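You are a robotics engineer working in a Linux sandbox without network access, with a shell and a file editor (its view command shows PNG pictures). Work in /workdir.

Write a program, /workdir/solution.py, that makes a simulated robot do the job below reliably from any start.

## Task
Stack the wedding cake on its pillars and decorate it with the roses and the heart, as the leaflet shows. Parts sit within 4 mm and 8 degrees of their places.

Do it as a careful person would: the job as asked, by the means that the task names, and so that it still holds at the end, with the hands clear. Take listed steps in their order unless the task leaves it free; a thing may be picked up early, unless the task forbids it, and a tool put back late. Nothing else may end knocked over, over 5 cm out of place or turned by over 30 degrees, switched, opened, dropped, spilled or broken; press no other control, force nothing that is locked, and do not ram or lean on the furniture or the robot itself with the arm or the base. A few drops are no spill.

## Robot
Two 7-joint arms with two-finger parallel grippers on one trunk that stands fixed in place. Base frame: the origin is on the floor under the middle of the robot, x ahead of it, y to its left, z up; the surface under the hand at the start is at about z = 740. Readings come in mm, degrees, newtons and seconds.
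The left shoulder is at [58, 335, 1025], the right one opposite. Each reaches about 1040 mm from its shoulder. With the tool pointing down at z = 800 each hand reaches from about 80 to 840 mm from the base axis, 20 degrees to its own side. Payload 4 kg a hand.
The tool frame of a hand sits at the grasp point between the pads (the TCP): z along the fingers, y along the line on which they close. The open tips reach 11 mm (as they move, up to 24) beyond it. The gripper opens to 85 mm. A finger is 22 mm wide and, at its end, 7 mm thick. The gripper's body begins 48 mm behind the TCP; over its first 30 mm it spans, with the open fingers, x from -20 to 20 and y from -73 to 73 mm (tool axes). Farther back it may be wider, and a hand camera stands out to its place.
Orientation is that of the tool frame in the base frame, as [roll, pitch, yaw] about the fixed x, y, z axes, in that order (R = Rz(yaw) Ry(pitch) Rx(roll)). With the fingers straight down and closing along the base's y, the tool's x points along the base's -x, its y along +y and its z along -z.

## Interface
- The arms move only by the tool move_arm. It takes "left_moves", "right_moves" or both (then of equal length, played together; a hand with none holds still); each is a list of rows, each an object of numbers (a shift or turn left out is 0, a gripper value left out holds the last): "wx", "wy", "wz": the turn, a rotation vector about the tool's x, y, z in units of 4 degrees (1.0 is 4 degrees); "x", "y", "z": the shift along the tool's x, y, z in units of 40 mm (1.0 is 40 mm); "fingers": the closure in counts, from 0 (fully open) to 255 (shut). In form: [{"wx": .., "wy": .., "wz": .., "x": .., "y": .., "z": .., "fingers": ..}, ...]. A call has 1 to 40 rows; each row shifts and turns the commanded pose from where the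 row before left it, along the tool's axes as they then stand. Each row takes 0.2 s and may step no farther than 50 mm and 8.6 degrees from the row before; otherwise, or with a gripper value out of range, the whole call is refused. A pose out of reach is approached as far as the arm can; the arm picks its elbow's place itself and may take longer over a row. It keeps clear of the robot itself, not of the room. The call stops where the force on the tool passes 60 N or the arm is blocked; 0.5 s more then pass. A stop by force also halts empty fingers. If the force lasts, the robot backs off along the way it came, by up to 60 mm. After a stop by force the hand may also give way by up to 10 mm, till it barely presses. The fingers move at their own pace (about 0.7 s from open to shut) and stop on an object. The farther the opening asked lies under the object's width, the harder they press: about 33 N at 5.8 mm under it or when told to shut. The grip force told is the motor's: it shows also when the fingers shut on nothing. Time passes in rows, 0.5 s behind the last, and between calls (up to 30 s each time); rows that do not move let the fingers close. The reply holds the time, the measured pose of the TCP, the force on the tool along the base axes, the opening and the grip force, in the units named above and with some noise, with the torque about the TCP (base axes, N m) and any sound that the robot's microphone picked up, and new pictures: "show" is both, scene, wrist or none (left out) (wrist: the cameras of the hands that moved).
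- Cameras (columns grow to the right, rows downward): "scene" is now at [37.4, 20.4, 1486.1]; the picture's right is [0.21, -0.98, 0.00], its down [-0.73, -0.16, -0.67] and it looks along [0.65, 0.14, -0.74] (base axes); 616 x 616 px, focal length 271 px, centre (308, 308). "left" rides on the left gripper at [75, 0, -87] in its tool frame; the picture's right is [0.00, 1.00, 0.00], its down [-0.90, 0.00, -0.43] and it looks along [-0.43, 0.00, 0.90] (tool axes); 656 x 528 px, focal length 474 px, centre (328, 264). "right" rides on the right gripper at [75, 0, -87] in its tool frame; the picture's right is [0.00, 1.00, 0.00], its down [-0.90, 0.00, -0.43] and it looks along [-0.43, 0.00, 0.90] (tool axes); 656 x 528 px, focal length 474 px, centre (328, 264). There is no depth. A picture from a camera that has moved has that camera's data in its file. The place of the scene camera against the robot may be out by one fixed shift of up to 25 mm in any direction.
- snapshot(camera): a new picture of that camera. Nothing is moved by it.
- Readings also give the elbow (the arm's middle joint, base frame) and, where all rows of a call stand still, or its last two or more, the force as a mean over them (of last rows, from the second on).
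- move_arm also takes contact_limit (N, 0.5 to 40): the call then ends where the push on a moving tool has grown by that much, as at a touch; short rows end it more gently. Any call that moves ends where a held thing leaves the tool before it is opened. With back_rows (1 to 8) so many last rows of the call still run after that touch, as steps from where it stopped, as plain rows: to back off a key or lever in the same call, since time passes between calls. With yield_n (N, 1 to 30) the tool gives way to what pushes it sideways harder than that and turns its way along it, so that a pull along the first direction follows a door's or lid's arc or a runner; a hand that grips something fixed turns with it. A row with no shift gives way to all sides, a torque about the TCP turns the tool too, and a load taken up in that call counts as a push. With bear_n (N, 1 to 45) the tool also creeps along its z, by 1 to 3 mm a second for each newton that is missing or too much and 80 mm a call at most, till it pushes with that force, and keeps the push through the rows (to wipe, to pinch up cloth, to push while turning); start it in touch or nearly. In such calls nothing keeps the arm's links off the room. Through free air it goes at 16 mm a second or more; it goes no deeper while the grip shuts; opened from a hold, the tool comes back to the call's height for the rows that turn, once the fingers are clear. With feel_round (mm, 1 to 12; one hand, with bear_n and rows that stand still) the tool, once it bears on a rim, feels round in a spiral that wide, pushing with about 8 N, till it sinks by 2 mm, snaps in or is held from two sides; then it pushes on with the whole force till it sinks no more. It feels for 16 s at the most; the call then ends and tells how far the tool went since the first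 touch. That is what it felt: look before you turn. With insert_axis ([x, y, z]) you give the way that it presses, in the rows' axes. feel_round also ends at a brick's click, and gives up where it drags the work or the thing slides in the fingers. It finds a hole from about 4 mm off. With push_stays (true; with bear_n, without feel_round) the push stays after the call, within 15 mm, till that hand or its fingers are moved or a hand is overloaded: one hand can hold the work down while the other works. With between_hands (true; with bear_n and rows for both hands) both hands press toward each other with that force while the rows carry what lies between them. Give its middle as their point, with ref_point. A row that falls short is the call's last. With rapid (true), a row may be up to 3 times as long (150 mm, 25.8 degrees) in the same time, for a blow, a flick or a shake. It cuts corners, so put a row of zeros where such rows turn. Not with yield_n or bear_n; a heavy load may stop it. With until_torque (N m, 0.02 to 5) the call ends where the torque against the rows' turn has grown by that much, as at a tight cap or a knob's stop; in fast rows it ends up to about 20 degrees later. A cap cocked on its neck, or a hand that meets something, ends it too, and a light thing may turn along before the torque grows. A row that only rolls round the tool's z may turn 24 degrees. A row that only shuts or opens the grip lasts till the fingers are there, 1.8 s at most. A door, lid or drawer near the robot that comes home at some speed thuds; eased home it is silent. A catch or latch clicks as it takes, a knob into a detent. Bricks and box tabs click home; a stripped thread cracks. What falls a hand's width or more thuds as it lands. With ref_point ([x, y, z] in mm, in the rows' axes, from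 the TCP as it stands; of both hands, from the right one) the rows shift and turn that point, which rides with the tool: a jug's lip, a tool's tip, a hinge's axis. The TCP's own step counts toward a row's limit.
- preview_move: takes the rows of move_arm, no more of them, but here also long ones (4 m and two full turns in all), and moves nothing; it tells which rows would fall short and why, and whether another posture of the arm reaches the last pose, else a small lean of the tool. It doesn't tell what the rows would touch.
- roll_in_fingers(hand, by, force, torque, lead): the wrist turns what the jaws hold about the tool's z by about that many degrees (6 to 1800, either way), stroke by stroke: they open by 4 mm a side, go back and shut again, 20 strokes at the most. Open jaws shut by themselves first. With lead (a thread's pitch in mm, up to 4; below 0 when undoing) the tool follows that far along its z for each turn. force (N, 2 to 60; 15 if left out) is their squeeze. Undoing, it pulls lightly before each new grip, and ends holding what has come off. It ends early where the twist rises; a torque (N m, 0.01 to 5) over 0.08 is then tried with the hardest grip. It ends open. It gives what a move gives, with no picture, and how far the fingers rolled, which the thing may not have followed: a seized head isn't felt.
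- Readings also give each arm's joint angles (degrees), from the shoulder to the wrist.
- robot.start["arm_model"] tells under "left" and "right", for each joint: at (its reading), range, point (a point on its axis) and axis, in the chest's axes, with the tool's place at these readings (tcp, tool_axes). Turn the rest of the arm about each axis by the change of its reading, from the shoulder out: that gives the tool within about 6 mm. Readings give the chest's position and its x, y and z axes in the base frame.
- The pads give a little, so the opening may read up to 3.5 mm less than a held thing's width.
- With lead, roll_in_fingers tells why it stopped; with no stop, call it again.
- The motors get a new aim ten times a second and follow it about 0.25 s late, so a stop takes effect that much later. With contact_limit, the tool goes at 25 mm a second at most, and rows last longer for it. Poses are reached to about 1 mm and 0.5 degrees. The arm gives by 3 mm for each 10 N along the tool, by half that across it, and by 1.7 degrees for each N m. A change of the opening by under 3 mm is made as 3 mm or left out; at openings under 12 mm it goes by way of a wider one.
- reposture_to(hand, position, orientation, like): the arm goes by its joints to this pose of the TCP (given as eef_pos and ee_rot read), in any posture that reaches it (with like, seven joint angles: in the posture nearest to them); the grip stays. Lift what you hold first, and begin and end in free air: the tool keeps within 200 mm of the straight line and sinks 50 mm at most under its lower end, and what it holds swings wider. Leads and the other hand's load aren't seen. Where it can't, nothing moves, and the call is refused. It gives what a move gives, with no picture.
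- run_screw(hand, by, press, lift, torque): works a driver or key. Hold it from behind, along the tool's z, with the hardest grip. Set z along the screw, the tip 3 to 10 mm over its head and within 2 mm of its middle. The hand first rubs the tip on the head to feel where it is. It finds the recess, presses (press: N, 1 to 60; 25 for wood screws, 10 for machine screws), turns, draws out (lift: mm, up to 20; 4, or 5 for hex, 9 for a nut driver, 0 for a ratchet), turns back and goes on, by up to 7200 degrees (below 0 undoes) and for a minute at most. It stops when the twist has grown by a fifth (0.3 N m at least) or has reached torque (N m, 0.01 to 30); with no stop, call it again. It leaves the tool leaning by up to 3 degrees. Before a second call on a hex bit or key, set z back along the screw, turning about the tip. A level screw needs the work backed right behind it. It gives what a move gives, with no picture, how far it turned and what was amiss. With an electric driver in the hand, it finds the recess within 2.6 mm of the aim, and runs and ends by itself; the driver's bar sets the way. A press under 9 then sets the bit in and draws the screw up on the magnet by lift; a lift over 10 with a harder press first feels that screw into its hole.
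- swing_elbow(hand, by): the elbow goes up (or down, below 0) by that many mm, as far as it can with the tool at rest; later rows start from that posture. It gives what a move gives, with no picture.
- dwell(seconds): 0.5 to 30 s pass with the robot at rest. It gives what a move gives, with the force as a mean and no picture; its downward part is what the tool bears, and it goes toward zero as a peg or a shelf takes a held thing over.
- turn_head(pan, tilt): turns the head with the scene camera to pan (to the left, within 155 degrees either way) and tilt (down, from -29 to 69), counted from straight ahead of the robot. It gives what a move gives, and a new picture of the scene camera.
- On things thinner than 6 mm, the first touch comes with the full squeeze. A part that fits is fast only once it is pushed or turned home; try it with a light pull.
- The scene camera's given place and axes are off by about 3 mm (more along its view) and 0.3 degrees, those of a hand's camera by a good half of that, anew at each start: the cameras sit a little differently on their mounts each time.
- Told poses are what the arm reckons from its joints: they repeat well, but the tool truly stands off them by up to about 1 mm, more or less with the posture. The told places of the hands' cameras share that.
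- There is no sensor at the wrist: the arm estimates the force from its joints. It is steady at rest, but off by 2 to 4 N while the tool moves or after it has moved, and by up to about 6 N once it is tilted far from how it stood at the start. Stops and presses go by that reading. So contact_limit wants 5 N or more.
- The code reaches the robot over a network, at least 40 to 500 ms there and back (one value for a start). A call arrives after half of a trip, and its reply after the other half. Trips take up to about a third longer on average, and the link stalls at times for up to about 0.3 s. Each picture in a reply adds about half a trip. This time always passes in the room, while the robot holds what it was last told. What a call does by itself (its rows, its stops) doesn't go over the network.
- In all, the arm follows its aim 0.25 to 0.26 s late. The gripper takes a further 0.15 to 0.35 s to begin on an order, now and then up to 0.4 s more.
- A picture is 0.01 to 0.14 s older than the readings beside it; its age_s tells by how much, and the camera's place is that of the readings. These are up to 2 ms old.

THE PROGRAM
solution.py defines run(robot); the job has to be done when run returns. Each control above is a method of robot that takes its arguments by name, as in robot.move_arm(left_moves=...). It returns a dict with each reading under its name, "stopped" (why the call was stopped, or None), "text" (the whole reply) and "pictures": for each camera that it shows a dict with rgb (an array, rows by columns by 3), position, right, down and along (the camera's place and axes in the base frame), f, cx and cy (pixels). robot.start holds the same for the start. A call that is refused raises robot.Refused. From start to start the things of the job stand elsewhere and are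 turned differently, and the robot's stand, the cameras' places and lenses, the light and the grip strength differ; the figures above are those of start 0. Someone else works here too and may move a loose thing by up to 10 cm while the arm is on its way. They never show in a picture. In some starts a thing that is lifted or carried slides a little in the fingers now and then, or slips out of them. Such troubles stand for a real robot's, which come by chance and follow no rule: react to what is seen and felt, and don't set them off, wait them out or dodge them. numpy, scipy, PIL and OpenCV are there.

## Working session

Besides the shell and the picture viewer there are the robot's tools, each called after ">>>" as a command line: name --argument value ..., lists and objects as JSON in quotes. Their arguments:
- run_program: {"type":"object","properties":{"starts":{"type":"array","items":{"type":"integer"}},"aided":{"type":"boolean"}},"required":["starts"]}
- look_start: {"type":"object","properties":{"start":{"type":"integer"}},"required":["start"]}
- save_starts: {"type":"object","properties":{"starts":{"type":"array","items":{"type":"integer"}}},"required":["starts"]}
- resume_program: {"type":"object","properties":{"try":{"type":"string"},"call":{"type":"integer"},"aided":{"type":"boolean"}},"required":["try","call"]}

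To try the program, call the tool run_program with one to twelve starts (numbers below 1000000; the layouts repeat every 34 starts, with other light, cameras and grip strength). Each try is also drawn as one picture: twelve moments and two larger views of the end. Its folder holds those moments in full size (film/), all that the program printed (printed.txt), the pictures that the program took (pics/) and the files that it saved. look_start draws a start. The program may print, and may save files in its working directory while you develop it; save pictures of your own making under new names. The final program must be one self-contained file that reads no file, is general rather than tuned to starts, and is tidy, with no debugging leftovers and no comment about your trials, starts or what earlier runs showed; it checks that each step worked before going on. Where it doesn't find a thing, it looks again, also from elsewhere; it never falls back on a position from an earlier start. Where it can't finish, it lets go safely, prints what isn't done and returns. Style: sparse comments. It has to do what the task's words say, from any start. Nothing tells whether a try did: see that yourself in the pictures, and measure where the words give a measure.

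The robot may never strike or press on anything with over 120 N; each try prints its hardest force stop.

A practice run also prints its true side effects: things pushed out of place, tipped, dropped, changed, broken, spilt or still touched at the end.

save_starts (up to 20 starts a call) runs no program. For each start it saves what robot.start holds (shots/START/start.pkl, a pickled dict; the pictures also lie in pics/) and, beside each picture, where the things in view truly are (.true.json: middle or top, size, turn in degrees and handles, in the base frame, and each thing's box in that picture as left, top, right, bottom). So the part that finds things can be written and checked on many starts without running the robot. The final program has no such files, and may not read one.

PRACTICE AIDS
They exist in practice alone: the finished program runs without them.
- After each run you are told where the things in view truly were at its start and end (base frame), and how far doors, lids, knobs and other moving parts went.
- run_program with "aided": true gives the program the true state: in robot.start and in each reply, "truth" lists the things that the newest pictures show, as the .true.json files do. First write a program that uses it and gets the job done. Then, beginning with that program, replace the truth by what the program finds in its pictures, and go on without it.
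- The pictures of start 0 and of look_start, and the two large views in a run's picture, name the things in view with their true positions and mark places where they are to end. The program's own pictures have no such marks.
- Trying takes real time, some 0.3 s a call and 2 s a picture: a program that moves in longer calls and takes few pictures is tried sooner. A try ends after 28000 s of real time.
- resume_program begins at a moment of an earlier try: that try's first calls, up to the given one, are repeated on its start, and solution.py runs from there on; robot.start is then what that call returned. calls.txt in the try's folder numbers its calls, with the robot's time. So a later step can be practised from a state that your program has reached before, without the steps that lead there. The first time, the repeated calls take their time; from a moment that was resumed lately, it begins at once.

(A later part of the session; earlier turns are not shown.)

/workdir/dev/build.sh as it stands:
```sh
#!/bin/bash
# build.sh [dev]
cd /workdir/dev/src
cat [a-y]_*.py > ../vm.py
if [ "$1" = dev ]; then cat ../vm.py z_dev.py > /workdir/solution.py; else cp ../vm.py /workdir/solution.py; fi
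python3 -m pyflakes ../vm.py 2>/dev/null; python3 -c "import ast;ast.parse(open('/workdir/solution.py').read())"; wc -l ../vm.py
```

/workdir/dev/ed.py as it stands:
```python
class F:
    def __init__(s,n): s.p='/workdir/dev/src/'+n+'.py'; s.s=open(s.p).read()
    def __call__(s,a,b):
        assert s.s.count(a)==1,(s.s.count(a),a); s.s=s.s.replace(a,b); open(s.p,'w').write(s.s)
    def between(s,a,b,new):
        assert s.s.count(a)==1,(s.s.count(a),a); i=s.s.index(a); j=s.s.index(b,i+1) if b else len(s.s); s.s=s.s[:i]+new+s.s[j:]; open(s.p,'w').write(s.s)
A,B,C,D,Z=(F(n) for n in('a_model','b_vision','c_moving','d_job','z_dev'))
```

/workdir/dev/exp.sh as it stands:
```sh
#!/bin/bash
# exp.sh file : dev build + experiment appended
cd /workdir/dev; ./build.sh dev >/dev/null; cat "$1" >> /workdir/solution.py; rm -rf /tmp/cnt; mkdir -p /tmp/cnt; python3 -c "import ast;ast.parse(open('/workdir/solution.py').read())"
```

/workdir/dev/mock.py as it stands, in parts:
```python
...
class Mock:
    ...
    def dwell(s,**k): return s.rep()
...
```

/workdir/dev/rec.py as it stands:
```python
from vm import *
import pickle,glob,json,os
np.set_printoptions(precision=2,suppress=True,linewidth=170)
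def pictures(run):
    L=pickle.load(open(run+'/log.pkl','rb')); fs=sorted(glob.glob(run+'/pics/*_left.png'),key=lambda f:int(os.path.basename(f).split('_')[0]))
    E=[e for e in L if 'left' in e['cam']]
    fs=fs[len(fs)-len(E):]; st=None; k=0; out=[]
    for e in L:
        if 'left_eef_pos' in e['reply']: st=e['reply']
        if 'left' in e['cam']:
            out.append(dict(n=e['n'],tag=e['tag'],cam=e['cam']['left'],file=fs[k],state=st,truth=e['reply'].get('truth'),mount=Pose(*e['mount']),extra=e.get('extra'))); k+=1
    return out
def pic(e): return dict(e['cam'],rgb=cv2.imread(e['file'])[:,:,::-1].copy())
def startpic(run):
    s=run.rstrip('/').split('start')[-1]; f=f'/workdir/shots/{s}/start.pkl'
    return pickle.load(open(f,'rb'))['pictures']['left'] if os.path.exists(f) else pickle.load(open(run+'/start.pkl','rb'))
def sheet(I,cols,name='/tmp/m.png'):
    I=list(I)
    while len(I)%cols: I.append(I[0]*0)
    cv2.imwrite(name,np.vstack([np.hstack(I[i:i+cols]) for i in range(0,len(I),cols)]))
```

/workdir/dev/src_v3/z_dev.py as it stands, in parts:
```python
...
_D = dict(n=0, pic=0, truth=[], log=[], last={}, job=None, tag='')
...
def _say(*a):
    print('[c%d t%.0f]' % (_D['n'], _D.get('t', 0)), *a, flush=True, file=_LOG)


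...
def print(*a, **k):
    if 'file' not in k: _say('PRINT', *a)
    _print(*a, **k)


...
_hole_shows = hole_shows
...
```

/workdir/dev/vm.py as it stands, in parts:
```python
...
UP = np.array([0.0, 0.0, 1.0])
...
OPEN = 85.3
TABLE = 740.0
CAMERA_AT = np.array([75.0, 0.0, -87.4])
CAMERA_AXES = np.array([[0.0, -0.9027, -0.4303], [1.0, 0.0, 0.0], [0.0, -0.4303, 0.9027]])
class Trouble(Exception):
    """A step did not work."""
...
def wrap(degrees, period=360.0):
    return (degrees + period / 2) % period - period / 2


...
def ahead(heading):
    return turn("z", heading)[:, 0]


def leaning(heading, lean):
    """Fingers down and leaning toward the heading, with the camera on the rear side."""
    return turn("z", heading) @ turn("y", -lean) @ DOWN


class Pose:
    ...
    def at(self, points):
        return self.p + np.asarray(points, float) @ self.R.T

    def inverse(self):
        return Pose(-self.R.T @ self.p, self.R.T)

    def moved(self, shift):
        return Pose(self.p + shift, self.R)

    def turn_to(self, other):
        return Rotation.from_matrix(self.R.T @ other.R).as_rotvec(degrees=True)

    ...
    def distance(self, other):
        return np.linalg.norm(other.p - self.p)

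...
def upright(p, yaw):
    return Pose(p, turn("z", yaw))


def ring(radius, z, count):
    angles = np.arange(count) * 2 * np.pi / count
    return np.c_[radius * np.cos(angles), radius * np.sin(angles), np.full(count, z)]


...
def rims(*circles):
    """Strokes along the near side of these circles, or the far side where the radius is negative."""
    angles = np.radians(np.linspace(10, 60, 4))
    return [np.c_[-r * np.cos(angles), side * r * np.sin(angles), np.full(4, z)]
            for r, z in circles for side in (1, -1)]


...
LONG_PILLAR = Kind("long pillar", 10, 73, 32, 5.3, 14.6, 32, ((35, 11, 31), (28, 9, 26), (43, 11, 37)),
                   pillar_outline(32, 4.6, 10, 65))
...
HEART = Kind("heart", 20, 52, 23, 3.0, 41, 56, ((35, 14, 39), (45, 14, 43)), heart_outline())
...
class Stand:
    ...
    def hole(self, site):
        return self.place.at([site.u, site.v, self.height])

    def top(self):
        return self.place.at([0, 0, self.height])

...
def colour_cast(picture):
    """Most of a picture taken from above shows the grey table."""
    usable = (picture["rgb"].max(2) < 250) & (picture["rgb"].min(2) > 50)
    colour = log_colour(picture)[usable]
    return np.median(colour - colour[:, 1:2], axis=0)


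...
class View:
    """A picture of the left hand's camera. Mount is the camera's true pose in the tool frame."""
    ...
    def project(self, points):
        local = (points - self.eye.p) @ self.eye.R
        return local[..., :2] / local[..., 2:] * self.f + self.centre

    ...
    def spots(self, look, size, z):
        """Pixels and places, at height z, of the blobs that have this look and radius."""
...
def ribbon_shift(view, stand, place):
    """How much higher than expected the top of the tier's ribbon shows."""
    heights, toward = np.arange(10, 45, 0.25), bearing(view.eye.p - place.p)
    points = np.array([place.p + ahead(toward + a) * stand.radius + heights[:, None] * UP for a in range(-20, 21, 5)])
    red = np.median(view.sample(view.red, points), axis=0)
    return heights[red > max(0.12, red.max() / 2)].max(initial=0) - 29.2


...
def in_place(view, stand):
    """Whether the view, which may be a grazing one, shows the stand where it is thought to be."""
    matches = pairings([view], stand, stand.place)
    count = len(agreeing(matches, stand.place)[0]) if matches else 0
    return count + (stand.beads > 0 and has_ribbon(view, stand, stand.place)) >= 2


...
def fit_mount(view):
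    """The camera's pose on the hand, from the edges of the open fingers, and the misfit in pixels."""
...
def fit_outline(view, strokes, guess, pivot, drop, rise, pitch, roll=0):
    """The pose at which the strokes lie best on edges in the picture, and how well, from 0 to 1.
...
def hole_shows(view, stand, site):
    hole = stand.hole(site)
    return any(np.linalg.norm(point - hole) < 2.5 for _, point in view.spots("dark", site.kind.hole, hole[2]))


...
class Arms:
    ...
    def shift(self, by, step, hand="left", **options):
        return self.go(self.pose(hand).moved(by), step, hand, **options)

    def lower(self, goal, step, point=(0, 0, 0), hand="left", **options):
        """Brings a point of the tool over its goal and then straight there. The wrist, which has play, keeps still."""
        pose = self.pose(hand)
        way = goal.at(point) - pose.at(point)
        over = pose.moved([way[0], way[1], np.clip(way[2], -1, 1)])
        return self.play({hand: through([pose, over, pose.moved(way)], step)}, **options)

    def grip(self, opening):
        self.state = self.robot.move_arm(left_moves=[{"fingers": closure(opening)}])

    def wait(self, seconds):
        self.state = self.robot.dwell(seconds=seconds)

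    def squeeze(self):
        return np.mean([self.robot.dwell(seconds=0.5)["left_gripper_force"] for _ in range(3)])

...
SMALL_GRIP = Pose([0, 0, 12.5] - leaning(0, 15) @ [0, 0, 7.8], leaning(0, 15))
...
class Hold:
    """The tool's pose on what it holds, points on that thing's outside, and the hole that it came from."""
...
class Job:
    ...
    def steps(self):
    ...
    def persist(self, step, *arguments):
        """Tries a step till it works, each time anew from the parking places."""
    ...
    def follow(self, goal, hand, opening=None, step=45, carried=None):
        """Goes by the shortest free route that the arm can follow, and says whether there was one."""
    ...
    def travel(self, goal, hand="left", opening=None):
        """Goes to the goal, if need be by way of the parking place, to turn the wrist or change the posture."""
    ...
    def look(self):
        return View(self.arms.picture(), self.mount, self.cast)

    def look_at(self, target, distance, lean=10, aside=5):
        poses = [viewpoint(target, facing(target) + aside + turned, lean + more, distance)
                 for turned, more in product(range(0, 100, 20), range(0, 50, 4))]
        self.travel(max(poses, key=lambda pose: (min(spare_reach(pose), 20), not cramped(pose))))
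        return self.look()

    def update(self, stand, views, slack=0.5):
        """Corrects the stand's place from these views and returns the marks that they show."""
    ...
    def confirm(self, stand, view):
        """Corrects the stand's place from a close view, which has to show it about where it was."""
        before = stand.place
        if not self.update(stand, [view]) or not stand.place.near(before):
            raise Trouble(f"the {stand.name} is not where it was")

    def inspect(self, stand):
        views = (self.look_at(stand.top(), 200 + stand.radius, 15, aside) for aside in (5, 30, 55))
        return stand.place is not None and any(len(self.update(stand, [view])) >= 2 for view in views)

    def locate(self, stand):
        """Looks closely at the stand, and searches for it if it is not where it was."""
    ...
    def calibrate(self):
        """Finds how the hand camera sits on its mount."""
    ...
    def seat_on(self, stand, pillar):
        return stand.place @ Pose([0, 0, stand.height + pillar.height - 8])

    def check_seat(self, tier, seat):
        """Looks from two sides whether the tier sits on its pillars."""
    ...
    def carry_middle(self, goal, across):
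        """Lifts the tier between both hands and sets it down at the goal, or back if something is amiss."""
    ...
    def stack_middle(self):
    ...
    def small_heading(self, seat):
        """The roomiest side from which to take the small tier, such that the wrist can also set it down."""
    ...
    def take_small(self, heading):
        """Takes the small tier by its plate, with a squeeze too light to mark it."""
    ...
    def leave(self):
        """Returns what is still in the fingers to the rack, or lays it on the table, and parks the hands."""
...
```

View /tmp/leaf0.png

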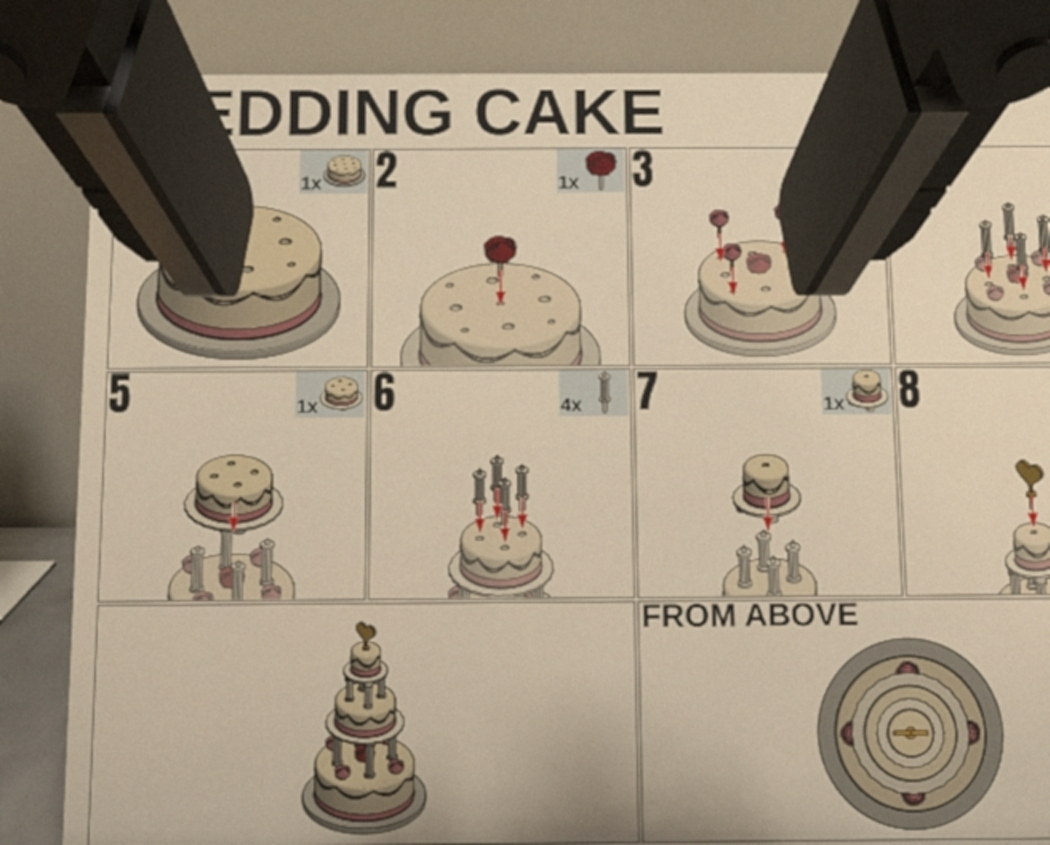

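View /tmp/leaf2.png

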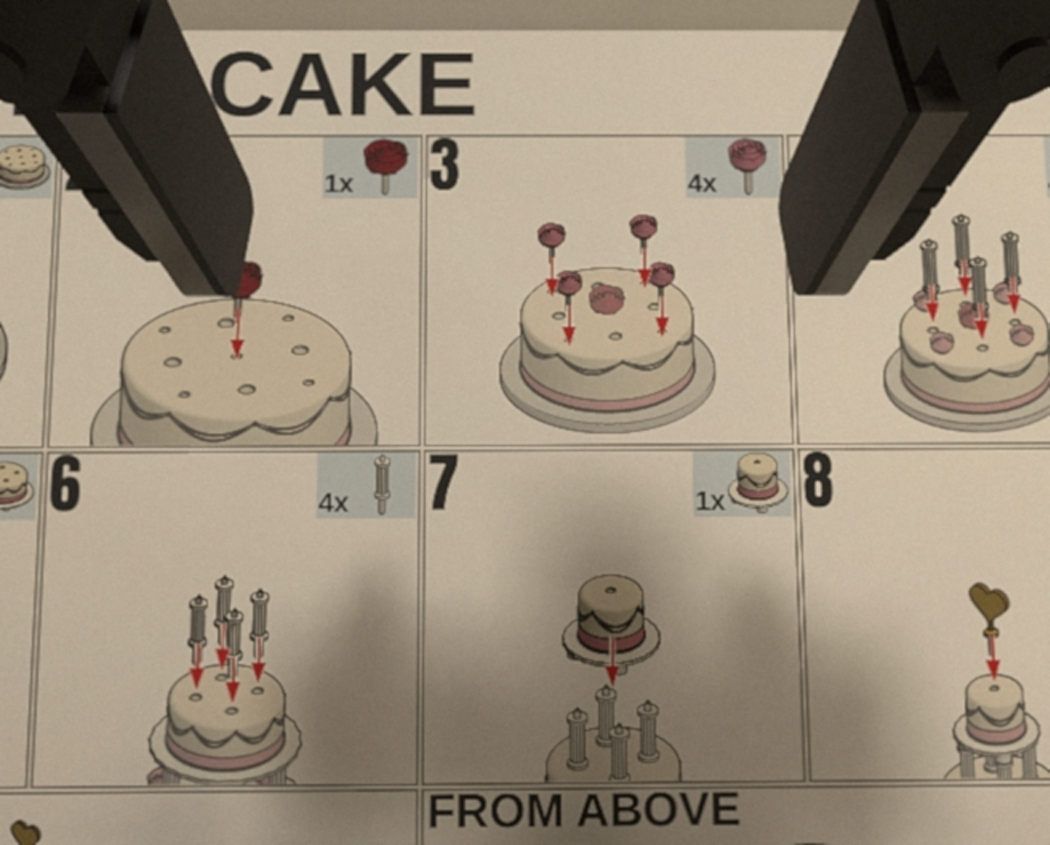

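```bash
cd /workdir/dev; cat > t16.py <<'E'
from rec import *
import sys
out=np.array(rims((27,29.2),(27,19.5),(36.3,14),(3.1,58.6),(-3.1,58.6)))
I=[]
for run in ('../runs/033_start53','../runs/032_start53'):
    P=pictures(run); cast=colour_cast(pic(P[0]))
    mount,mis=fit_mount(View(pic(P[0]),Pose(CAMERA_AT,CAMERA_AXES),cast)); print(mount.p-CAMERA_AT,mis)
    for k,e in enumerate(P[1:]):
        v=View(pic(e),mount,cast)
        t=[t for t in e['truth'] if 'small' in t['name']][0]
        true=v.tool.inverse().at(t['centre'])
        tool=Pose([0,0,37],leaning(0,0))
        guess=v.tool@tool.inverse()
        pose,score=fit_outline(v,out,guess,34,24,4,12)
        print(true, v.tool.inverse().at(pose.at([0,0,29.5])), guess.turn_to(pose), '%.2f'%score)
        if k in(2,len(P)-2):
            im=cv2.imread(e['file'])
            for s in out:
                for p in v.project(pose.at(s)): cv2.circle(im,tuple(np.round(p).astype(int)),1,(0,255,0),-1)
            I.append(im)
sheet(I,2)
E
python3 t16.py
```

```text
[0.53 2.64 1.1 ] 0.24660743021700599
[0.42 0.06 8.1 ] [0.78 0.   7.47] [-0.   1.2 -0. ] 0.59
[-0.55 -0.15  7.64] [1.03 0.   5.96] [-0.   -0.42  0.  ] 0.61
[-0.42 -1.06  8.05] [0.43 0.   7.56] [-0.   1.1 -0. ] 0.60
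[ 0.03 -0.23  7.28] [0.31 0.   7.85] [-0.   1.4 -0. ] 0.57
[ 0.2  -0.23  7.64] [0.12 0.   7.49] [-0.    0.33  0.  ] 0.58
[-0.24 -0.86  7.36] [0.13 0.   7.71] [0.   0.85 0.  ] 0.58
[-0.33 -0.58  7.15] [-0.15 -0.    6.93] [-0.   -1.81  0.  ] 0.60
[ 0.36 -0.6   7.69] [-0.04 -0.    6.47] [ 0.   -2.38 -0.  ] 0.64
[ 0.23 -0.72  7.54] [-0.12  0.    6.55] [ 0.  -2.4  0. ] 0.62
[-0.14 -0.34  7.08] [0.36 0.   7.69] [-0.   1.2  0. ] 0.58
[-0.42 -0.58  7.55] [0.3  0.   7.76] [-0.    1.23  0.  ] 0.60
[ 0.02 -0.25  7.56] [0.22 0.   8.05] [-0.    1.76 -0.  ] 0.59
[-0.29 -0.83  7.42] [0.22 0.   7.98] [-0.    1.56  0.  ] 0.59
[0.48 2.64 1.15] 0.30833413883663274
[0.45 0.31 8.49] [0.73 0.   7.85] [-0.    0.58 -0.  ] 0.60
[0.45 0.3  8.49] [0.72 0.   8.06] [-0.    1.02  0.  ] 0.58
[0.45 0.3  8.49] [ 0.77 -0.    7.97] [-0.    0.94  0.  ] 0.58
[0.45 0.31 8.49] [1.3  0.   7.05] [-0.   -0.12 -0.  ] 0.56
[-0.35 -1.09  8.9 ] [ 4.36 -0.    5.72] [-0.    2.15 -0.  ] 0.60
[ 0.29  0.02 11.39] [ 2.16 -0.    8.35] [-0.   -2.98  0.  ] 0.59
[ 0.17 -1.07 14.21] [ 0.26 -0.   14.13] [-0.    1.23  0.  ] 0.55
[ 0.4  -0.09 16.17] [ 0.32 -0.   16.52] [0.   0.97 0.  ] 0.56
[ 0.23 -0.66 17.77] [ 0.25  0.   18.43] [-0.    1.13 -0.  ] 0.58
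[ 0.28 -0.34 17.69] [ 0.24  0.   18.41] [-0.    1.11 -0.  ] 0.57
[ 0.42 -0.15 18.57] [ 0.42  0.   18.17] [-0.    0.36  0.  ] 0.56
[ 0.03 -0.55 19.18] [ 4.53  0.   15.18] [-0.   0.9 -0. ] 0.56
[ 0.22 -0.09 21.38] [ 4.95  0.   16.66] [-0.    0.71 -0.  ] 0.56
[-0.28  0.11 24.96] [ 5.2   0.   19.38] [-0.    0.54 -0.  ] 0.58
[ 0.3   0.17 28.74] [ 4.39 -0.   25.25] [-0.    1.98 -0.  ] 0.57
```

View /tmp/m.png

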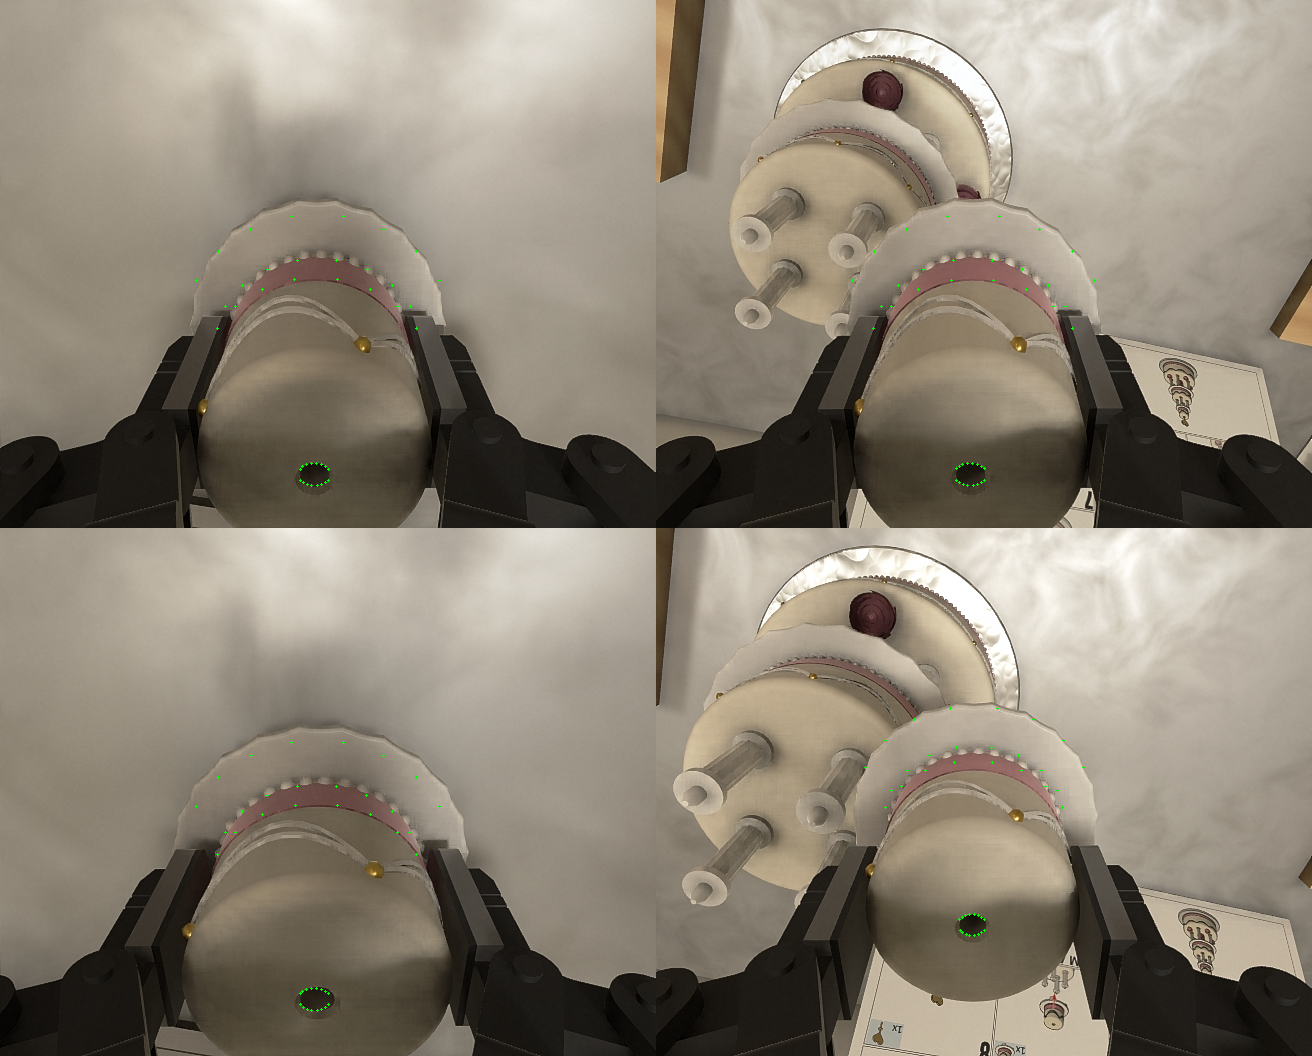

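```bash
cd /workdir/dev; cat moved.py; for d in ../runs/0[12]*; do [ -f $d/dev.txt ] && python3 summ.py $d | grep -E "MOVED" | sed "s|^|$(basename $d)|"; done | head -50
```

```text
import pickle,sys,glob,numpy as np
np.set_printoptions(precision=0,suppress=True,linewidth=200)
for run in sys.argv[1:]:
    L=pickle.load(open(run+'/log.pkl','rb')); last={}; st=None
    for e in L:
        if 'left_eef_pos' in e['reply']: st=e['reply']
        for t in e['reply'].get('truth') or []:
            n=t['name']
            if not('tier' in n or n=='heart topper'): continue
            p=np.array([*t['centre'][:2],t['foot_top_z'][0]],float)
            if n in last and p[2]<765 and last[n][0][2]<765 and np.linalg.norm(p-last[n][0])>9 and not(n[0]=='m' and ('push' in e['tag'] or 'carry' in e['tag'] and np.linalg.norm(p-last[n][0])>110)):
                print(run[-11:],e['n'],e['tag'],'|',n,last[n][0],'c',last[n][2],'->',p,'d %.0f'%np.linalg.norm(p-last[n][0]),'yaw',last[n][1],t['yaw'],'others',*[f"{k[:3]}{v[0][:2]}" for k,v in last.items() if k!=n and 'tier' in k])
            last[n]=(p,t['yaw'],e['n'])
020_start10  MOVED c408 stack_small small [720.2 444.3 740. ] [663.  426.7 740.1]
021_start16  MOVED c74 take rose rack [491.3 -76.8 740.1] [495.1 -69.2 740. ]
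021_start16  MOVED c81 take rose rack [495.1 -69.2 740. ] [491.5 -77.1 740.1]
023_start12  MOVED c36  small [584.1 -80.5 740. ] [595.5 -86.  740. ]
023_start12  MOVED c48  small [595.5 -86.  740. ] [695.8 360.7 740. ]
025_start13  MOVED c24  small [705.1 383.4 740. ] [707.6 391.3 740. ]
025_start13  MOVED c27  small [707.6 391.3 740. ] [706.6 383.8 740. ]
025_start42  MOVED c24  small [683.6 369.2 740. ] [682.6 375.7 740. ]
025_start42  MOVED c27  small [682.6 375.7 740. ] [682.4 369.8 740. ]
029_start8  MOVED c33  small [679.2 367.7 740. ] [681.1 374.3 740. ]
029_start8  MOVED c36  small [681.1 374.3 740. ] [680.7 368.4 740. ]
```

```bash
cd /workdir/dev; python3 moved.py $(for d in ../runs/0[0-2]*; do [ -f $d/log.pkl ] && echo $d; done) 2>&1 | cut -c1-200 | head -40; grep -l "Trying again" ../runs/0[12]*/printed.txt | while read f; do echo $f: $(grep -h "Trying again" $f | sort | uniq -c | tr '\n' ' ' | cut -c1-200); done
```

```text
/019_start1 290 carry_middle   | middle cake tier [425. 386. 740.] c 289 -> [424. 386. 750.] d 10 yaw -91.0 -91.0 others bot[641. 198.] sma[736. 405.]
/019_start1 425 stack_small  | small cake tier [736. 405. 740.] c 424 -> [736. 405. 759.] d 19 yaw -71.0 -71.0 others bot[641. 198.] mid[642. 198.]
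/019_start2 284 carry_middle   | middle cake tier [398. 369. 740.] c 283 -> [398. 369. 750.] d 10 yaw -113.0 -114.0 others bot[616. 196.] sma[734. 411.]
/019_start2 416 stack_small  | small cake tier [734. 410. 740.] c 415 -> [734. 410. 759.] d 19 yaw -80.0 -80.0 others bot[616. 196.] mid[616. 196.]
/019_start3 425 stack_small  | small cake tier [699. 429. 740.] c 424 -> [699. 428. 760.] d 20 yaw -68.0 -68.0 others bot[595. 176.] mid[596. 177.]
/019_start4 280 carry_middle   | middle cake tier [525. 434. 740.] c 279 -> [525. 434. 750.] d 10 yaw -92.0 -92.0 others bot[663. 198.] sma[706. 383.]
/019_start4 411 stack_small  | small cake tier [706. 383. 740.] c 410 -> [706. 384. 760.] d 20 yaw -97.0 -97.0 others bot[663. 198.] mid[664. 199.]
020_start10 407 stack_small  | small cake tier [719. 443. 740.] c 406 -> [661. 426. 740.] d 60 yaw -88.0 -78.0 others bot[643. 183.] mid[644. 183.]
020_start10 416 stack_small  | small cake tier [662. 425. 740.] c 415 -> [661. 426. 760.] d 20 yaw -79.0 -79.0 others bot[643. 183.] mid[644. 183.]
020_start11 425 stack_small  | small cake tier [738. 420. 740.] c 424 -> [738. 419. 759.] d 19 yaw -88.0 -88.0 others bot[603. 185.] mid[603. 185.]
020_start12 402 stack_small  | small cake tier [693. 363. 740.] c 401 -> [776. 402. 740.] d 92 yaw -96.0 -88.0 others bot[653. 181.] mid[653. 180.]
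/020_start5 280 carry_middle   | middle cake tier [541. 410. 740.] c 279 -> [541. 410. 750.] d 10 yaw -97.0 -97.0 others bot[654. 169.] sma[714. 353.]
/020_start5 411 stack_small  | small cake tier [714. 354. 740.] c 410 -> [712. 353. 755.] d 15 yaw -90.0 -90.0 others bot[654. 169.] mid[654. 169.]
/020_start6 289 carry_middle   | middle cake tier [517. 438. 740.] c 288 -> [516. 439. 751.] d 11 yaw -111.0 -111.0 others bot[650. 202.] sma[696. 444.]
/020_start6 420 stack_small  | small cake tier [696. 443. 740.] c 419 -> [696. 443. 759.] d 19 yaw -111.0 -111.0 others bot[650. 202.] mid[650. 203.]
/020_start7 290 carry_middle   | middle cake tier [441. 342. 740.] c 289 -> [441. 341. 749.] d 9 yaw -110.0 -110.0 others bot[656. 177.] sma[719. 429.]
/020_start7 421 stack_small  | small cake tier [719. 429. 740.] c 420 -> [719. 429. 759.] d 19 yaw -92.0 -92.0 others bot[656. 177.] mid[655. 177.]
/020_start9 416 stack_small  | small cake tier [738. 374. 740.] c 415 -> [739. 374. 759.] d 19 yaw -93.0 -93.0 others bot[652. 185.] mid[652. 187.]
021_start14 416 stack_small  | small cake tier [740. 399. 740.] c 415 -> [740. 399. 759.] d 19 yaw -83.0 -83.0 others bot[664. 180.] mid[665. 180.]
021_start15 280 carry_middle   | middle cake tier [526. 445. 740.] c 279 -> [526. 445. 751.] d 11 yaw -88.0 -88.0 others bot[678. 189.] sma[662. 452.]
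021_start15 412 stack_small  | small cake tier [663. 451. 740.] c 411 -> [663. 451. 759.] d 19 yaw -100.0 -99.0 others bot[678. 189.] mid[679. 189.]
021_start16 425 stack_small  | small cake tier [730. 384. 740.] c 424 -> [730. 384. 760.] d 20 yaw -90.0 -90.0 others bot[592. 196.] mid[592. 195.]
021_start17 408 stack_small  | small cake tier [732. 432. 740.] c 407 -> [731. 432. 759.] d 19 yaw -81.0 -81.0 others bot[649. 180.] mid[649. 180.]
021_start18 270 carry_middle   | middle cake tier [489. 416. 740.] c 269 -> [530. 380. 740.] d 55 yaw -101.0 -101.0 others bot[609. 189.] sma[667. 444.]
021_start19 415 stack_small  | small cake tier [714. 400. 740.] c 414 -> [713. 400. 760.] d 20 yaw -99.0 -99.0 others bot[661. 170.] mid[662. 170.]
021_start34 416 stack_small  | small cake tier [746. 426. 740.] c 415 -> [745. 425. 759.] d 19 yaw -96.0 -96.0 others bot[667. 183.] mid[667. 184.]
021_start35 431 stack_small  | small cake tier [736. 405. 740.] c 430 -> [736. 405. 760.] d 20 yaw -71.0 -71.0 others bot[641. 198.] mid[640. 197.]
021_start37 425 stack_small  | small cake tier [700. 428. 740.] c 424 -> [699. 428. 760.] d 20 yaw -68.0 -68.0 others bot[595. 175.] mid[596. 176.]
021_start38 280 carry_middle   | middle cake tier [525. 434. 740.] c 279 -> [525. 434. 750.] d 10 yaw -92.0 -92.0 others bot[663. 198.] sma[706. 383.]
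021_start38 411 stack_small  | small cake tier [706. 382. 740.] c 410 -> [706. 382. 760.] d 20 yaw -97.0 -97.0 others bot[663. 198.] mid[664. 199.]
023_start36 460 stack_small  | small cake tier [734. 411. 740.] c 459 -> [733. 411. 764.] d 24 yaw -79.0 -79.0 others bot[615. 196.] mid[617. 196.]
025_start13 458 stack_small  | small cake tier [708. 384. 740.] c 457 -> [708. 384. 764.] d 24 yaw -105.0 -105.0 others bot[587. 195.] mid[586. 195.]
025_start18 335 carry_middle   | middle cake tier [389. 392. 740.] c 334 -> [388. 392. 750.] d 10 yaw -104.0 -103.0 others bot[609. 189.] sma[667. 444.]
025_start18 485 stack_small  | small cake tier [668. 444. 740.] c 484 -> [668. 444. 763.] d 23 yaw -61.0 -61.0 others bot[609. 189.] mid[610. 190.]
025_start39 452 stack_small  | small cake tier [714. 353. 740.] c 451 -> [712. 353. 749.] d 9 yaw -90.0 -90.0 others bot[654. 169.] mid[655. 169.]
025_start41 452 stack_small  | small cake tier [719. 429. 740.] c 451 -> [719. 429. 764.] d 24 yaw -92.0 -92.0 others bot[656. 178.] mid[656. 178.]
025_start42 305 carry_middle   | middle cake tier [372. 383. 740.] c 304 -> [371. 383. 749.] d 9 yaw -75.0 -75.0 others bot[589. 174.] sma[681. 369.]
025_start42 455 stack_small  | small cake tier [681. 369. 740.] c 454 -> [681. 370. 764.] d 24 yaw -103.0 -103.0 others bot[589. 174.] mid[589. 175.]
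025_start42 494 stack_small  | small cake tier [322. 241. 759.] c 493 -> [303. 115. 749.] d 128 yaw -11.0 0.0 others bot[589. 174.] mid[589. 175.]
025_start42 495 stack_small  | small cake tier [303. 115. 749.] c 494 -> [271. -21. 740.] d 140 yaw 0.0 -20.0 others bot[589. 174.] mid[589. 175.]
../runs/022_start12/printed.txt: 6 Trying again: the middle tier is not where it was.
../runs/022_start13/printed.txt: 6 Trying again: the middle tier is not where it was.
../runs/022_start18/printed.txt: 6 Trying again: the middle tier is not where it was. 1 Trying again: the small tier is not to be seen.
../runs/022_start36/printed.txt: 4 Trying again: the middle tier is not where it was. 6 Trying again: the small tier is not where it was.
../runs/023_start12/printed.txt: 6 Trying again: the fingers did not close on the large rose.
../runs/023_start18/printed.txt: 6 Trying again: there is no free way for the left hand.
../runs/024_start12/printed.txt: 6 Trying again: there is no free way for the left hand.
../runs/024_start18/printed.txt: 6 Trying again: there is no free way for the left hand.
../runs/024_start39/printed.txt: 6 Trying again: there is no free way for the left hand.
../runs/024_start40/printed.txt: 6 Trying again: there is no free way for the left hand.
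../runs/025_start12/printed.txt: 1 Trying again: the left hand did not get there (stopped in row 7 (left hand): the held thing left the tool; the commanded pose is now the measured one). 5 Trying again: the long pillar is
../runs/025_start18/printed.txt: 1 Trying again: the heart does not go into its hole. 4 Trying again: the heart is lost. 1 Trying again: the heart is not seen in its hole.
../runs/025_start42/printed.txt: 1 Trying again: the left hand did not get there (stopped in row 29 (left hand): the held thing left the tool; the commanded pose is now the measured one). 5 Trying again: the small tier is
../runs/028_start43/printed.txt: 1 Trying again: the middle tier is not where it was.
```

```bash
cd /workdir/dev; python3 - <<'E'
from ed import *
A('''    def marks(self):''','''    def seat(self):
        """The place of a tier on this one's pillars."""
        return self.place @ Pose([0, 0, self.height + self.sites[-1].kind.height - 8])

    def marks(self):''')
D('''SMALL_GRIP = Pose([0, 0, 12.5] - leaning(0, 15) @ [0, 0, 7.8], leaning(0, 15))
SMALL_WIDTH = 70
''','''SMALL_GRIP = Pose([-1, 0, 41], leaning(0, 15))
SMALL_WIDTH = 47
''')
D('''lambda: self.persist(self.stack_middle)''','''lambda: self.persist(self.stack, self.middle, self.bottom, self.bring_middle)''')
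D('''lambda: self.persist(self.stack_small)''','''lambda: self.persist(self.stack, self.small, self.middle, self.bring_small)''')
D.between('''    def seat_on(self''','''    def lifting_room''','''    def seated(self, tier, seat):
        """Looks from two sides whether a tier that was set on its pillars sits there."""
        views = [self.look_at(tier.top(), 200, lean, aside) for lean, aside in ((30, 50), (25, 5))]
        if len(self.update(tier, views, slack=6)) < 4 and not self.inspect(tier):
            tier.place, tier.level = None, TABLE
            return False
        if tier.place.distance(seat) > 3.2 or tier.place.tilt > 2.5 or abs(wrap(tier.place.yaw - seat.yaw)) > 6:
            return False
        tier.place = upright([*tier.place.p[:2], seat.p[2]], tier.place.yaw)
        return True

    def stack(self, tier, base, bring):
        if self.hold or tier.level == TABLE or not self.seated(tier, base.seat()):
            bring()
            tier.place, tier.level = base.seat(), base.seat().p[2]
            if not self.seated(tier, base.seat()):
                raise Trouble(f"the {tier.name} does not sit on its pillars")

''')
D('''    def stack_middle(self):''','''    def bring_middle(self):''')
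D('''seat = self.seat_on(self.bottom, LONG_PILLAR)''','''seat = self.bottom.seat()''')
D('''                self.carry_middle(seat, across)
                return self.check_seat(tier, seat)
''','''                return self.carry_middle(seat, across)
''')
D('''for back, up in ((0, 0), (26, 0), (70, 70), (0, 120))]''','''for back, up in ((0, 0), (30, 0), (60, 70), (0, 90))]''')
D.between('''    def take_small(self''','''    # The end''','''    def take_small(self, heading):
        """Takes the small tier with a squeeze too light to mark it."""
        def gripping(back, up):
            return upright(tier.place.p, heading) @ Pose([-back, 0, up]) @ SMALL_GRIP

        tier, arms = self.small, self.arms
        self.travel(gripping(60, 70), opening=OPEN)
        for back, up in ((50, 52), (42, 34), (36, 17), (30, 0), (4, 0), (0, 0)):
            if up > 20 and tier.level == TABLE:
                self.confirm(tier, self.look())
            elif back and not in_place(self.look(), tier):
                raise Trouble("the small tier is not where it was")
            if arms.lower(gripping(back, up), 4, contact_limit=7):
                raise Trouble("the hand met something on its way to the small tier")
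        arms.grip(SMALL_WIDTH)
        arms.wait(1)
        self.hold = Hold(tier.place.inverse() @ arms.pose(), np.vstack([ring(41, 0, 16), ring(41, 14, 16)]))
        arms.shift(24 * UP, 4)

    def small_hangs_straight(self):
        """Finds from its ribbon how far the held tier has slid, and checks that by its hole."""
        view, tier = self.look(), self.small
        slid = ribbon_shift(view, tier, view.tool @ self.hold.tool.inverse())
        tool = self.hold.tool.moved(-slid * UP) if abs(slid) > 1.5 else self.hold.tool
        straight = hole_shows(view, (view.tool @ tool.inverse()).at(tier.height * UP), HEART.hole)
        if straight:
            self.hold.tool = tool
        return straight

    def carry_small(self, place):
        return self.follow((place @ self.hold.tool).moved(30 * UP), "left", step=20, carried=self.small)

    def set_small_down(self, place):
        arms, pose = self.arms, place @ self.hold.tool
        arms.lower(pose.moved(12 * UP), 5)
        arms.lower(pose.moved(0.5 * UP), 2)
        arms.grip(OPEN)
        self.hold = None
        arms.shift(50 * UP + 15 * ahead(pose.yaw), 10)

    def bring_small(self):
        tier = self.small
        if not self.hold:
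            for stand in (self.middle, tier) if tier.level == TABLE else ():
                self.locate(stand)
            self.take_small(self.small_heading(self.middle.seat()))
        if (self.small_hangs_straight() and self.carry_small(self.middle.seat())
                and self.small_hangs_straight() and in_place(self.look(), self.middle)):
            return self.set_small_down(self.middle.seat())
        if self.arms.squeeze() < 0.9:
            self.hold, tier.place, tier.level = None, self.middle.seat(), self.middle.seat().p[2]
            raise Trouble("the small tier has left the fingers")
        if self.carry_small(tier.place):
            self.set_small_down(tier.place)
        raise Trouble("the small tier was not carried to its place")

''')
D('''not hole_shows(self.look(), stand, site)''','''not hole_shows(self.look(), stand.hole(site), kind.hole)''')
B.between('''def hole_shows(''','''def standing''','''def hole_shows(view, hole, size):
    return any(np.linalg.norm(point - hole) < 2.5 for _, point in view.spots("dark", size, hole[2]))


''')
Z("""'stack_small', 'check_seat'""","""'bring_small', 'seated'""")
E
grep -n "stack_small\|check_seat\|stack_middle\|seat_on" *.py | grep -v "^vm.py\|^t[0-9]"; cat mock.py
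```

```text
summ.py:8:            if 'take' in tag or 'carry' in tag or 'stack_small' in tag: first=None
import sys,json,glob,pickle,time
sys.path.insert(0,'/workdir/dev')
import numpy as np
import ik as IK
import vm
from vm import *
np.set_printoptions(precision=0,suppress=True,linewidth=200)
def layout(s):
    T={}
    for f in glob.glob(f'/workdir/shots/{s}/pics/*.true.json'):
        for t in json.load(open(f))['things']: T[t['name']]=t
    P=lambda n: upright([*T[n]['centre'][:2],740],T[n]['yaw']+90)
    r=P('large sugar rose')@Pose([26,-50,0])
    return {'bottom tier':P('bottom cake tier'),'middle tier':P('middle cake tier'),'small tier':P('small cake tier'),'rack':r}
class Refused(Exception): pass
class Mock:
    Refused=Refused
    def __init__(s,start,useik):
        s.start=pickle.load(open(f'/workdir/shots/{start}/start.pkl','rb')); s.st={k:v for k,v in s.start.items() if k!='pictures'}
        s.P={h:Pose(s.st[h+'_eef_pos'],turn('xyz',s.st[h+'_ee_rot'])) for h in('left','right')}
        s.q={h:np.array(s.st[h+'_joint angles']) for h in s.P}; s.n=0; s.rows=0; s.useik=useik; s.tag=''; s.worst={}
    def rep(s):
        s.n+=1
        for h,p in s.P.items():
            s.st[h+'_eef_pos']=p.p; s.st[h+'_ee_rot']=Rotation.from_matrix(p.R).as_euler('xyz',degrees=True)
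        return dict(s.st,stopped=None)
    def move_arm(s,**kw):
        for h in s.P:
            for r in kw.get(h+'_moves',[]):
                s.rows+=1
                d=np.array([r.get(k,0) for k in'xyz'])*40; w=np.array([r.get('w'+k,0) for k in 'xyz'])*4
                assert np.linalg.norm(d)<=50 and np.linalg.norm(w)<=8.6,(d,w)
                s.P[h]=s.P[h]@Pose(d,Rotation.from_rotvec(w,degrees=True).as_matrix())
                if 'fingers' in r:
                    w=OPEN-r['fingers']/255*OPEN; s.st[h+'_grip_width']=w+(6 if len(r)==1 and min(abs(k.width-6-w) for k in (ROSE,LARGE_ROSE,HEART,LONG_PILLAR,SHORT_PILLAR))<0.3 else 0); s.st[h+'_gripper_force']=20
            if s.useik and kw.get(h+'_moves'):
                s.q[h],e,m,_=IK.ik(h,s.P[h].p,s.P[h].R,s.q[h],40)
                if e>2 or m<1: s.worst[s.tag,h]=min(s.worst.get((s.tag,h),99),round(m-e,1)); s.worst.setdefault("q",s.q[h].round())
        return s.rep()
    def dwell(s,**k): return s.rep()
    def preview_move(s,**k): s.n+=1; return {}
    def reposture_to(s,hand,position,orientation,like):
        s.P[hand]=Pose(position,turn('xyz',orientation))
        if s.useik: s.q[hand]=IK.ik(hand,s.P[hand].p,s.P[hand].R,like,40)[0]
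        return s.rep()
vm.in_place=vm.has_ribbon=vm.standing=lambda *a:True
vm.hole_shows=vm.ribbon_shift=lambda *a:0
vm.fit_hold=lambda v,k,t:t
vm.View=lambda *a:None
class J(Job):
    def look(s): s.pics+=1; return None
    def update(s,stand,views,slack=.5):
        if stand.place is None: stand.place=s.L[stand.name]
        return [1]*6
    def calibrate(s): pass
    def persist(s,step,*a): return step(*a)
    def push_middle(s):
        a=s.middle.place.p; super().push_middle(); s.notes.append(f'push {a[:2]}->{s.middle.place.p[:2]}')
    def carry_middle(s,goal,across):
        s.notes.append(f'carry b{across} sw{wrap(goal.yaw-s.middle.place.yaw):.0f} z{goal.p[2]:.0f}'); super().carry_middle(goal,across)
    def withdraw(s):
        super().withdraw()
        for h in PARKED:
            if s.arms.pose(h).distance(PARKED[h])>1: s.notes.append('NOT PARKED '+h)
def displace(L,rng):
    R={'bottom tier':112,'middle tier':72,'small tier':41,'rack':150}
    n=rng.choice(['middle tier','small tier'])
    while True:
        p=L[n].p+ahead(rng.uniform(0,360))*rng.uniform(40,100)
        if all(np.linalg.norm(p-L[o].p)>R[o]+R[n]+18 for o in L if o!=n) and p[0]+R[n]<820 and p[1]+R[n]<610: break
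    L[n]=upright(p,L[n].yaw+rng.uniform(-10,10)); return f'{n[:3]}{p[:2]}'
if __name__=='__main__':
  useik='ik' in sys.argv; seeds=[int(a[1:]) for a in sys.argv[1:] if a[0]=='m']
  for st,seed in product([int(a) for a in sys.argv[1:] if a.isdigit()] or range(20),seeds or [None]):
    t0=time.process_time(); m=Mock(st,useik); j=J(m); j.L=layout(st); j.pics=0; j.notes=[]; steps=j.steps()
    if seed is not None:
        j.notes.append(displace(j.L,np.random.default_rng(seed*100+st))); steps=[steps[0],steps[4],steps[6]]
        for x in j.bottom.sites+j.rack.sites[:1]+j.rack.sites[2:6]+j.rack.sites[10:]: x.filled=not x.filled
    try:
        for name,step in steps: m.tag=name; step()
        j.leave(); res='ok'
    except Trouble as e:
        import traceback; res=f'FAIL {name}: {e} '+' '.join(f'{f.name}:{f.lineno}' for f in traceback.extract_tb(e.__traceback__)[2:])
    print(st,res,'calls',m.n,'rows',m.rows,'pics',j.pics,'cpu %.0f'%(time.process_time()-t0),'|','; '.join(j.notes),m.worst or '',flush=True)
```

```bash
cd /workdir/dev; sed -i "s/    def calibrate(s): pass/    def calibrate(s): pass\n    def small_hangs_straight(s): return True/" mock.py; sed -i "s/'stack_small' in tag/'bring_small' in tag/" summ.py; python3 - <<'E'
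from ed import *
Z('''def hole_shows(*a):
    r = _hole_shows(*a)
    if r: _say('HOLE SHOWS')
''','''def hole_shows(*a):
    r = _hole_shows(*a)
    if r != ('small' in _D['tag'] and 'bring' in _D['tag']): _say('HOLE SHOWS', r)
''')
E
./build.sh dev; (python3 mock.py ik 0 1 2 3 4 5 6 7 8 9 > /tmp/a.txt &  python3 mock.py ik 10 11 12 13 14 15 16 17 18 19 > /tmp/b.txt; wait); cat /tmp/a.txt /tmp/b.txt | cut -c1-220
```

```text
1245 ../vm.py
0 ok calls 358 rows 2214 pics 144 cpu 8 | push [586. 409.]->[448. 350.]; carry b90 sw0 z887 
1 ok calls 359 rows 2245 pics 144 cpu 8 | push [572. 417.]->[411. 383.]; carry b95 sw-9 z887 
2 ok calls 359 rows 2242 pics 144 cpu 9 | push [579. 436.]->[396. 369.]; carry b70 sw23 z887 
3 ok calls 359 rows 2239 pics 144 cpu 9 | push [516. 426.]->[371. 389.]; carry b105 sw-20 z887 {('the short pillars', 'left'): np.float64(0.5), 'q': array([  0.,  -1., -16., 110.,   2.,  45., 175.])}
4 ok calls 358 rows 2228 pics 144 cpu 9 | push [525. 434.]->[451. 360.]; carry b85 sw7 z887 
5 ok calls 359 rows 2208 pics 144 cpu 9 | push [541. 410.]->[431. 362.]; carry b85 sw8 z887 
6 ok calls 359 rows 2240 pics 144 cpu 9 | push [516. 438.]->[404. 394.]; carry b70 sw24 z887 
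7 ok calls 359 rows 2215 pics 144 cpu 9 | push [568. 445.]->[440. 341.]; carry b75 sw22 z887 
8 ok calls 359 rows 2218 pics 144 cpu 8 | push [488. 408.]->[371. 382.]; carry b100 sw-20 z887 
9 ok calls 359 rows 2224 pics 144 cpu 9 | push [589. 445.]->[428. 364.]; carry b90 sw7 z887 
10 ok calls 359 rows 2257 pics 144 cpu 8 | push [576. 422.]->[415. 386.]; carry b80 sw13 z887 
11 ok calls 359 rows 2269 pics 144 cpu 9 | push [541. 444.]->[382. 399.]; carry b85 sw17 z887 
12 ok calls 359 rows 2218 pics 144 cpu 9 | push [521. 420.]->[431. 365.]; carry b80 sw15 z887 
13 ok calls 359 rows 2263 pics 144 cpu 9 | push [540. 441.]->[372. 375.]; carry b100 sw-18 z887 {('the short pillars', 'left'): np.float64(-3.2), 'q': array([ 28.,   8.,  16., 113.,  -1.,  25., 178.])}
14 ok calls 359 rows 2229 pics 144 cpu 9 | push [585. 425.]->[449. 362.]; carry b100 sw-17 z887 
15 ok calls 358 rows 2232 pics 144 cpu 9 | push [526. 445.]->[452. 350.]; carry b90 sw2 z887 
16 ok calls 359 rows 2265 pics 144 cpu 9 | push [580. 445.]->[377. 391.]; carry b80 sw8 z887 
17 ok calls 359 rows 2224 pics 144 cpu 9 | push [544. 418.]->[435. 368.]; carry b70 sw25 z887 
18 ok calls 359 rows 2248 pics 144 cpu 9 | push [489. 416.]->[387. 391.]; carry b80 sw19 z887 
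19 ok calls 359 rows 2223 pics 144 cpu 9 | push [564. 434.]->[437. 354.]; carry b90 sw2 z887 
```

```bash
cd /workdir/dev; cat > e5.py <<'E'


def _exp(robot):
    global SMALL_WIDTH
    job = Job(robot); arms = job.arms
    arms.state = robot.dwell(seconds=0.5)
    job.small.place = upright([713.5, 400.3, 740], -9)
    job.bottom.place = upright([661, 169, 740], 3)
    job.middle.place = upright([661, 168.5, 887], 3); job.middle.level = 887
    job.rack.place = upright([589, -59, 740], -7) @ Pose([26, -50, 0])
    for s in job.bottom.sites + job.middle.sites: s.filled = True
    for s in job.rack.sites: s.filled = s.kind is HEART
    job.calibrate()
    seat = job.middle.seat
    # first off by some mm, to see the tier set right again
    job.middle.seat = lambda: seat() @ Pose([4, 3, 0])
    job.bring_small()
    job.middle.seat = seat
    job.small.place, job.small.level = seat(), seat().p[2]
    job.persist(job.stack, job.small, job.middle, job.bring_small)
    # weak grip, to see a slide corrected
    SMALL_WIDTH = 51
    with suppress(Trouble):
        job.take_small(job.small_heading(seat()))
        arms.wait(3)
        for k in range(3): arms.shift(8 * UP, 8)
        job.bring_small()
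    SMALL_WIDTH = 47
    job.small.place = seat()
    for _, step in job.steps()[6:]: step()
    job.leave()
_run = _exp
E
./exp.sh e5.py
```

```text
(no output)
```

>>> resume_program --try "030_start53" --call 481 --aided true

```text
start 53: the program ran to its end; ended at 871 s after 39 calls; force stops 0; side effects: none; picture: runs/034_start53/film.png
truly, at the start (base frame, mm): bottom cake tier middle [661.0, 169.0, 781.0], turned -87.0 degrees; middle cake tier middle [565.0, 434.0, 773.0], turned -89.0 degrees; small cake tier middle [713.0, 400.0, 769.0], turned -99.0 degrees; long pillar middle [695.0, -46.0, 802.0], turned -97.0 degrees; short pillar middle [643.0, -40.0, 796.0], turned -97.0 degrees; sugar rose middle [540.0, -28.0, 781.0], turned -97.0 degrees; long pillar middle [689.0, -96.0, 802.0], turned -97.0 degrees; short pillar middle [637.0, -90.0, 796.0], turned -97.0 degrees; sugar rose middle [534.0, -78.0, 781.0], turned -97.0 degrees; long pillar middle [683.0, -146.0, 802.0], turned -97.0 degrees; short pillar middle [632.0, -140.0, 796.0], turned -97.0 degrees; sugar rose middle [528.0, -128.0, 781.0], turned -97.0 degrees; long pillar middle [678.0, -195.0, 802.0], turned -97.0 degrees; short pillar middle [626.0, -189.0, 796.0], turned -97.0 degrees; sugar rose middle [523.0, -177.0, 781.0], turned -97.0 degrees; large sugar rose middle [589.0, -59.0, 783.0], turned -97.0 degrees
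truly, at the end (base frame, mm): bottom cake tier middle [661.0, 169.0, 781.0], turned -87.0 degrees; middle cake tier middle [661.0, 168.0, 920.0], turned -87.0 degrees; small cake tier middle [713.0, 400.0, 769.0], turned -101.0 degrees; short pillar middle [683.0, 147.0, 968.0], turned -82.0 degrees; short pillar middle [681.0, 190.0, 968.0], turned -82.0 degrees; sugar rose middle [665.0, 99.0, 821.0], turned -70.0 degrees; long pillar middle [627.0, 131.0, 842.0], turned -89.0 degrees; short pillar middle [639.0, 187.0, 968.0], turned -116.0 degrees; sugar rose middle [658.0, 239.0, 821.0], turned -54.0 degrees; long pillar middle [624.0, 203.0, 842.0], turned -84.0 degrees; short pillar middle [641.0, 145.0, 968.0], turned -85.0 degrees; sugar rose middle [591.0, 165.0, 821.0], turned -65.0 degrees; large sugar rose middle [661.0, 169.0, 823.0], turned -81.0 degrees; heart topper middle [577.0, -159.0, 796.0], turned -97.0 degrees; leaflet middle [895.0, 417.0, 873.0], turned -90.0 degrees; pointed tree half middle [675.0, 653.0, 790.0], turned -90.0 degrees
Traceback (most recent call last):
  File "solution.py", line 1368, in run
    _run(_Proxy(robot))
    ~~~~^^^^^^^^^^^^^^^
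  File "solution.py", line 1390, in _exp
    job.bring_small()
    ~~~~~~~~~~~~~~~^^
  File "solution.py", line 1288, in g
    r = f(self, *a, **k)
  File "solution.py", line 1214, in bring_small
    raise Trouble("the small tier was not carried to its place")
<run_path>.Trouble: the small tier was not carried to its place
bring_small
```

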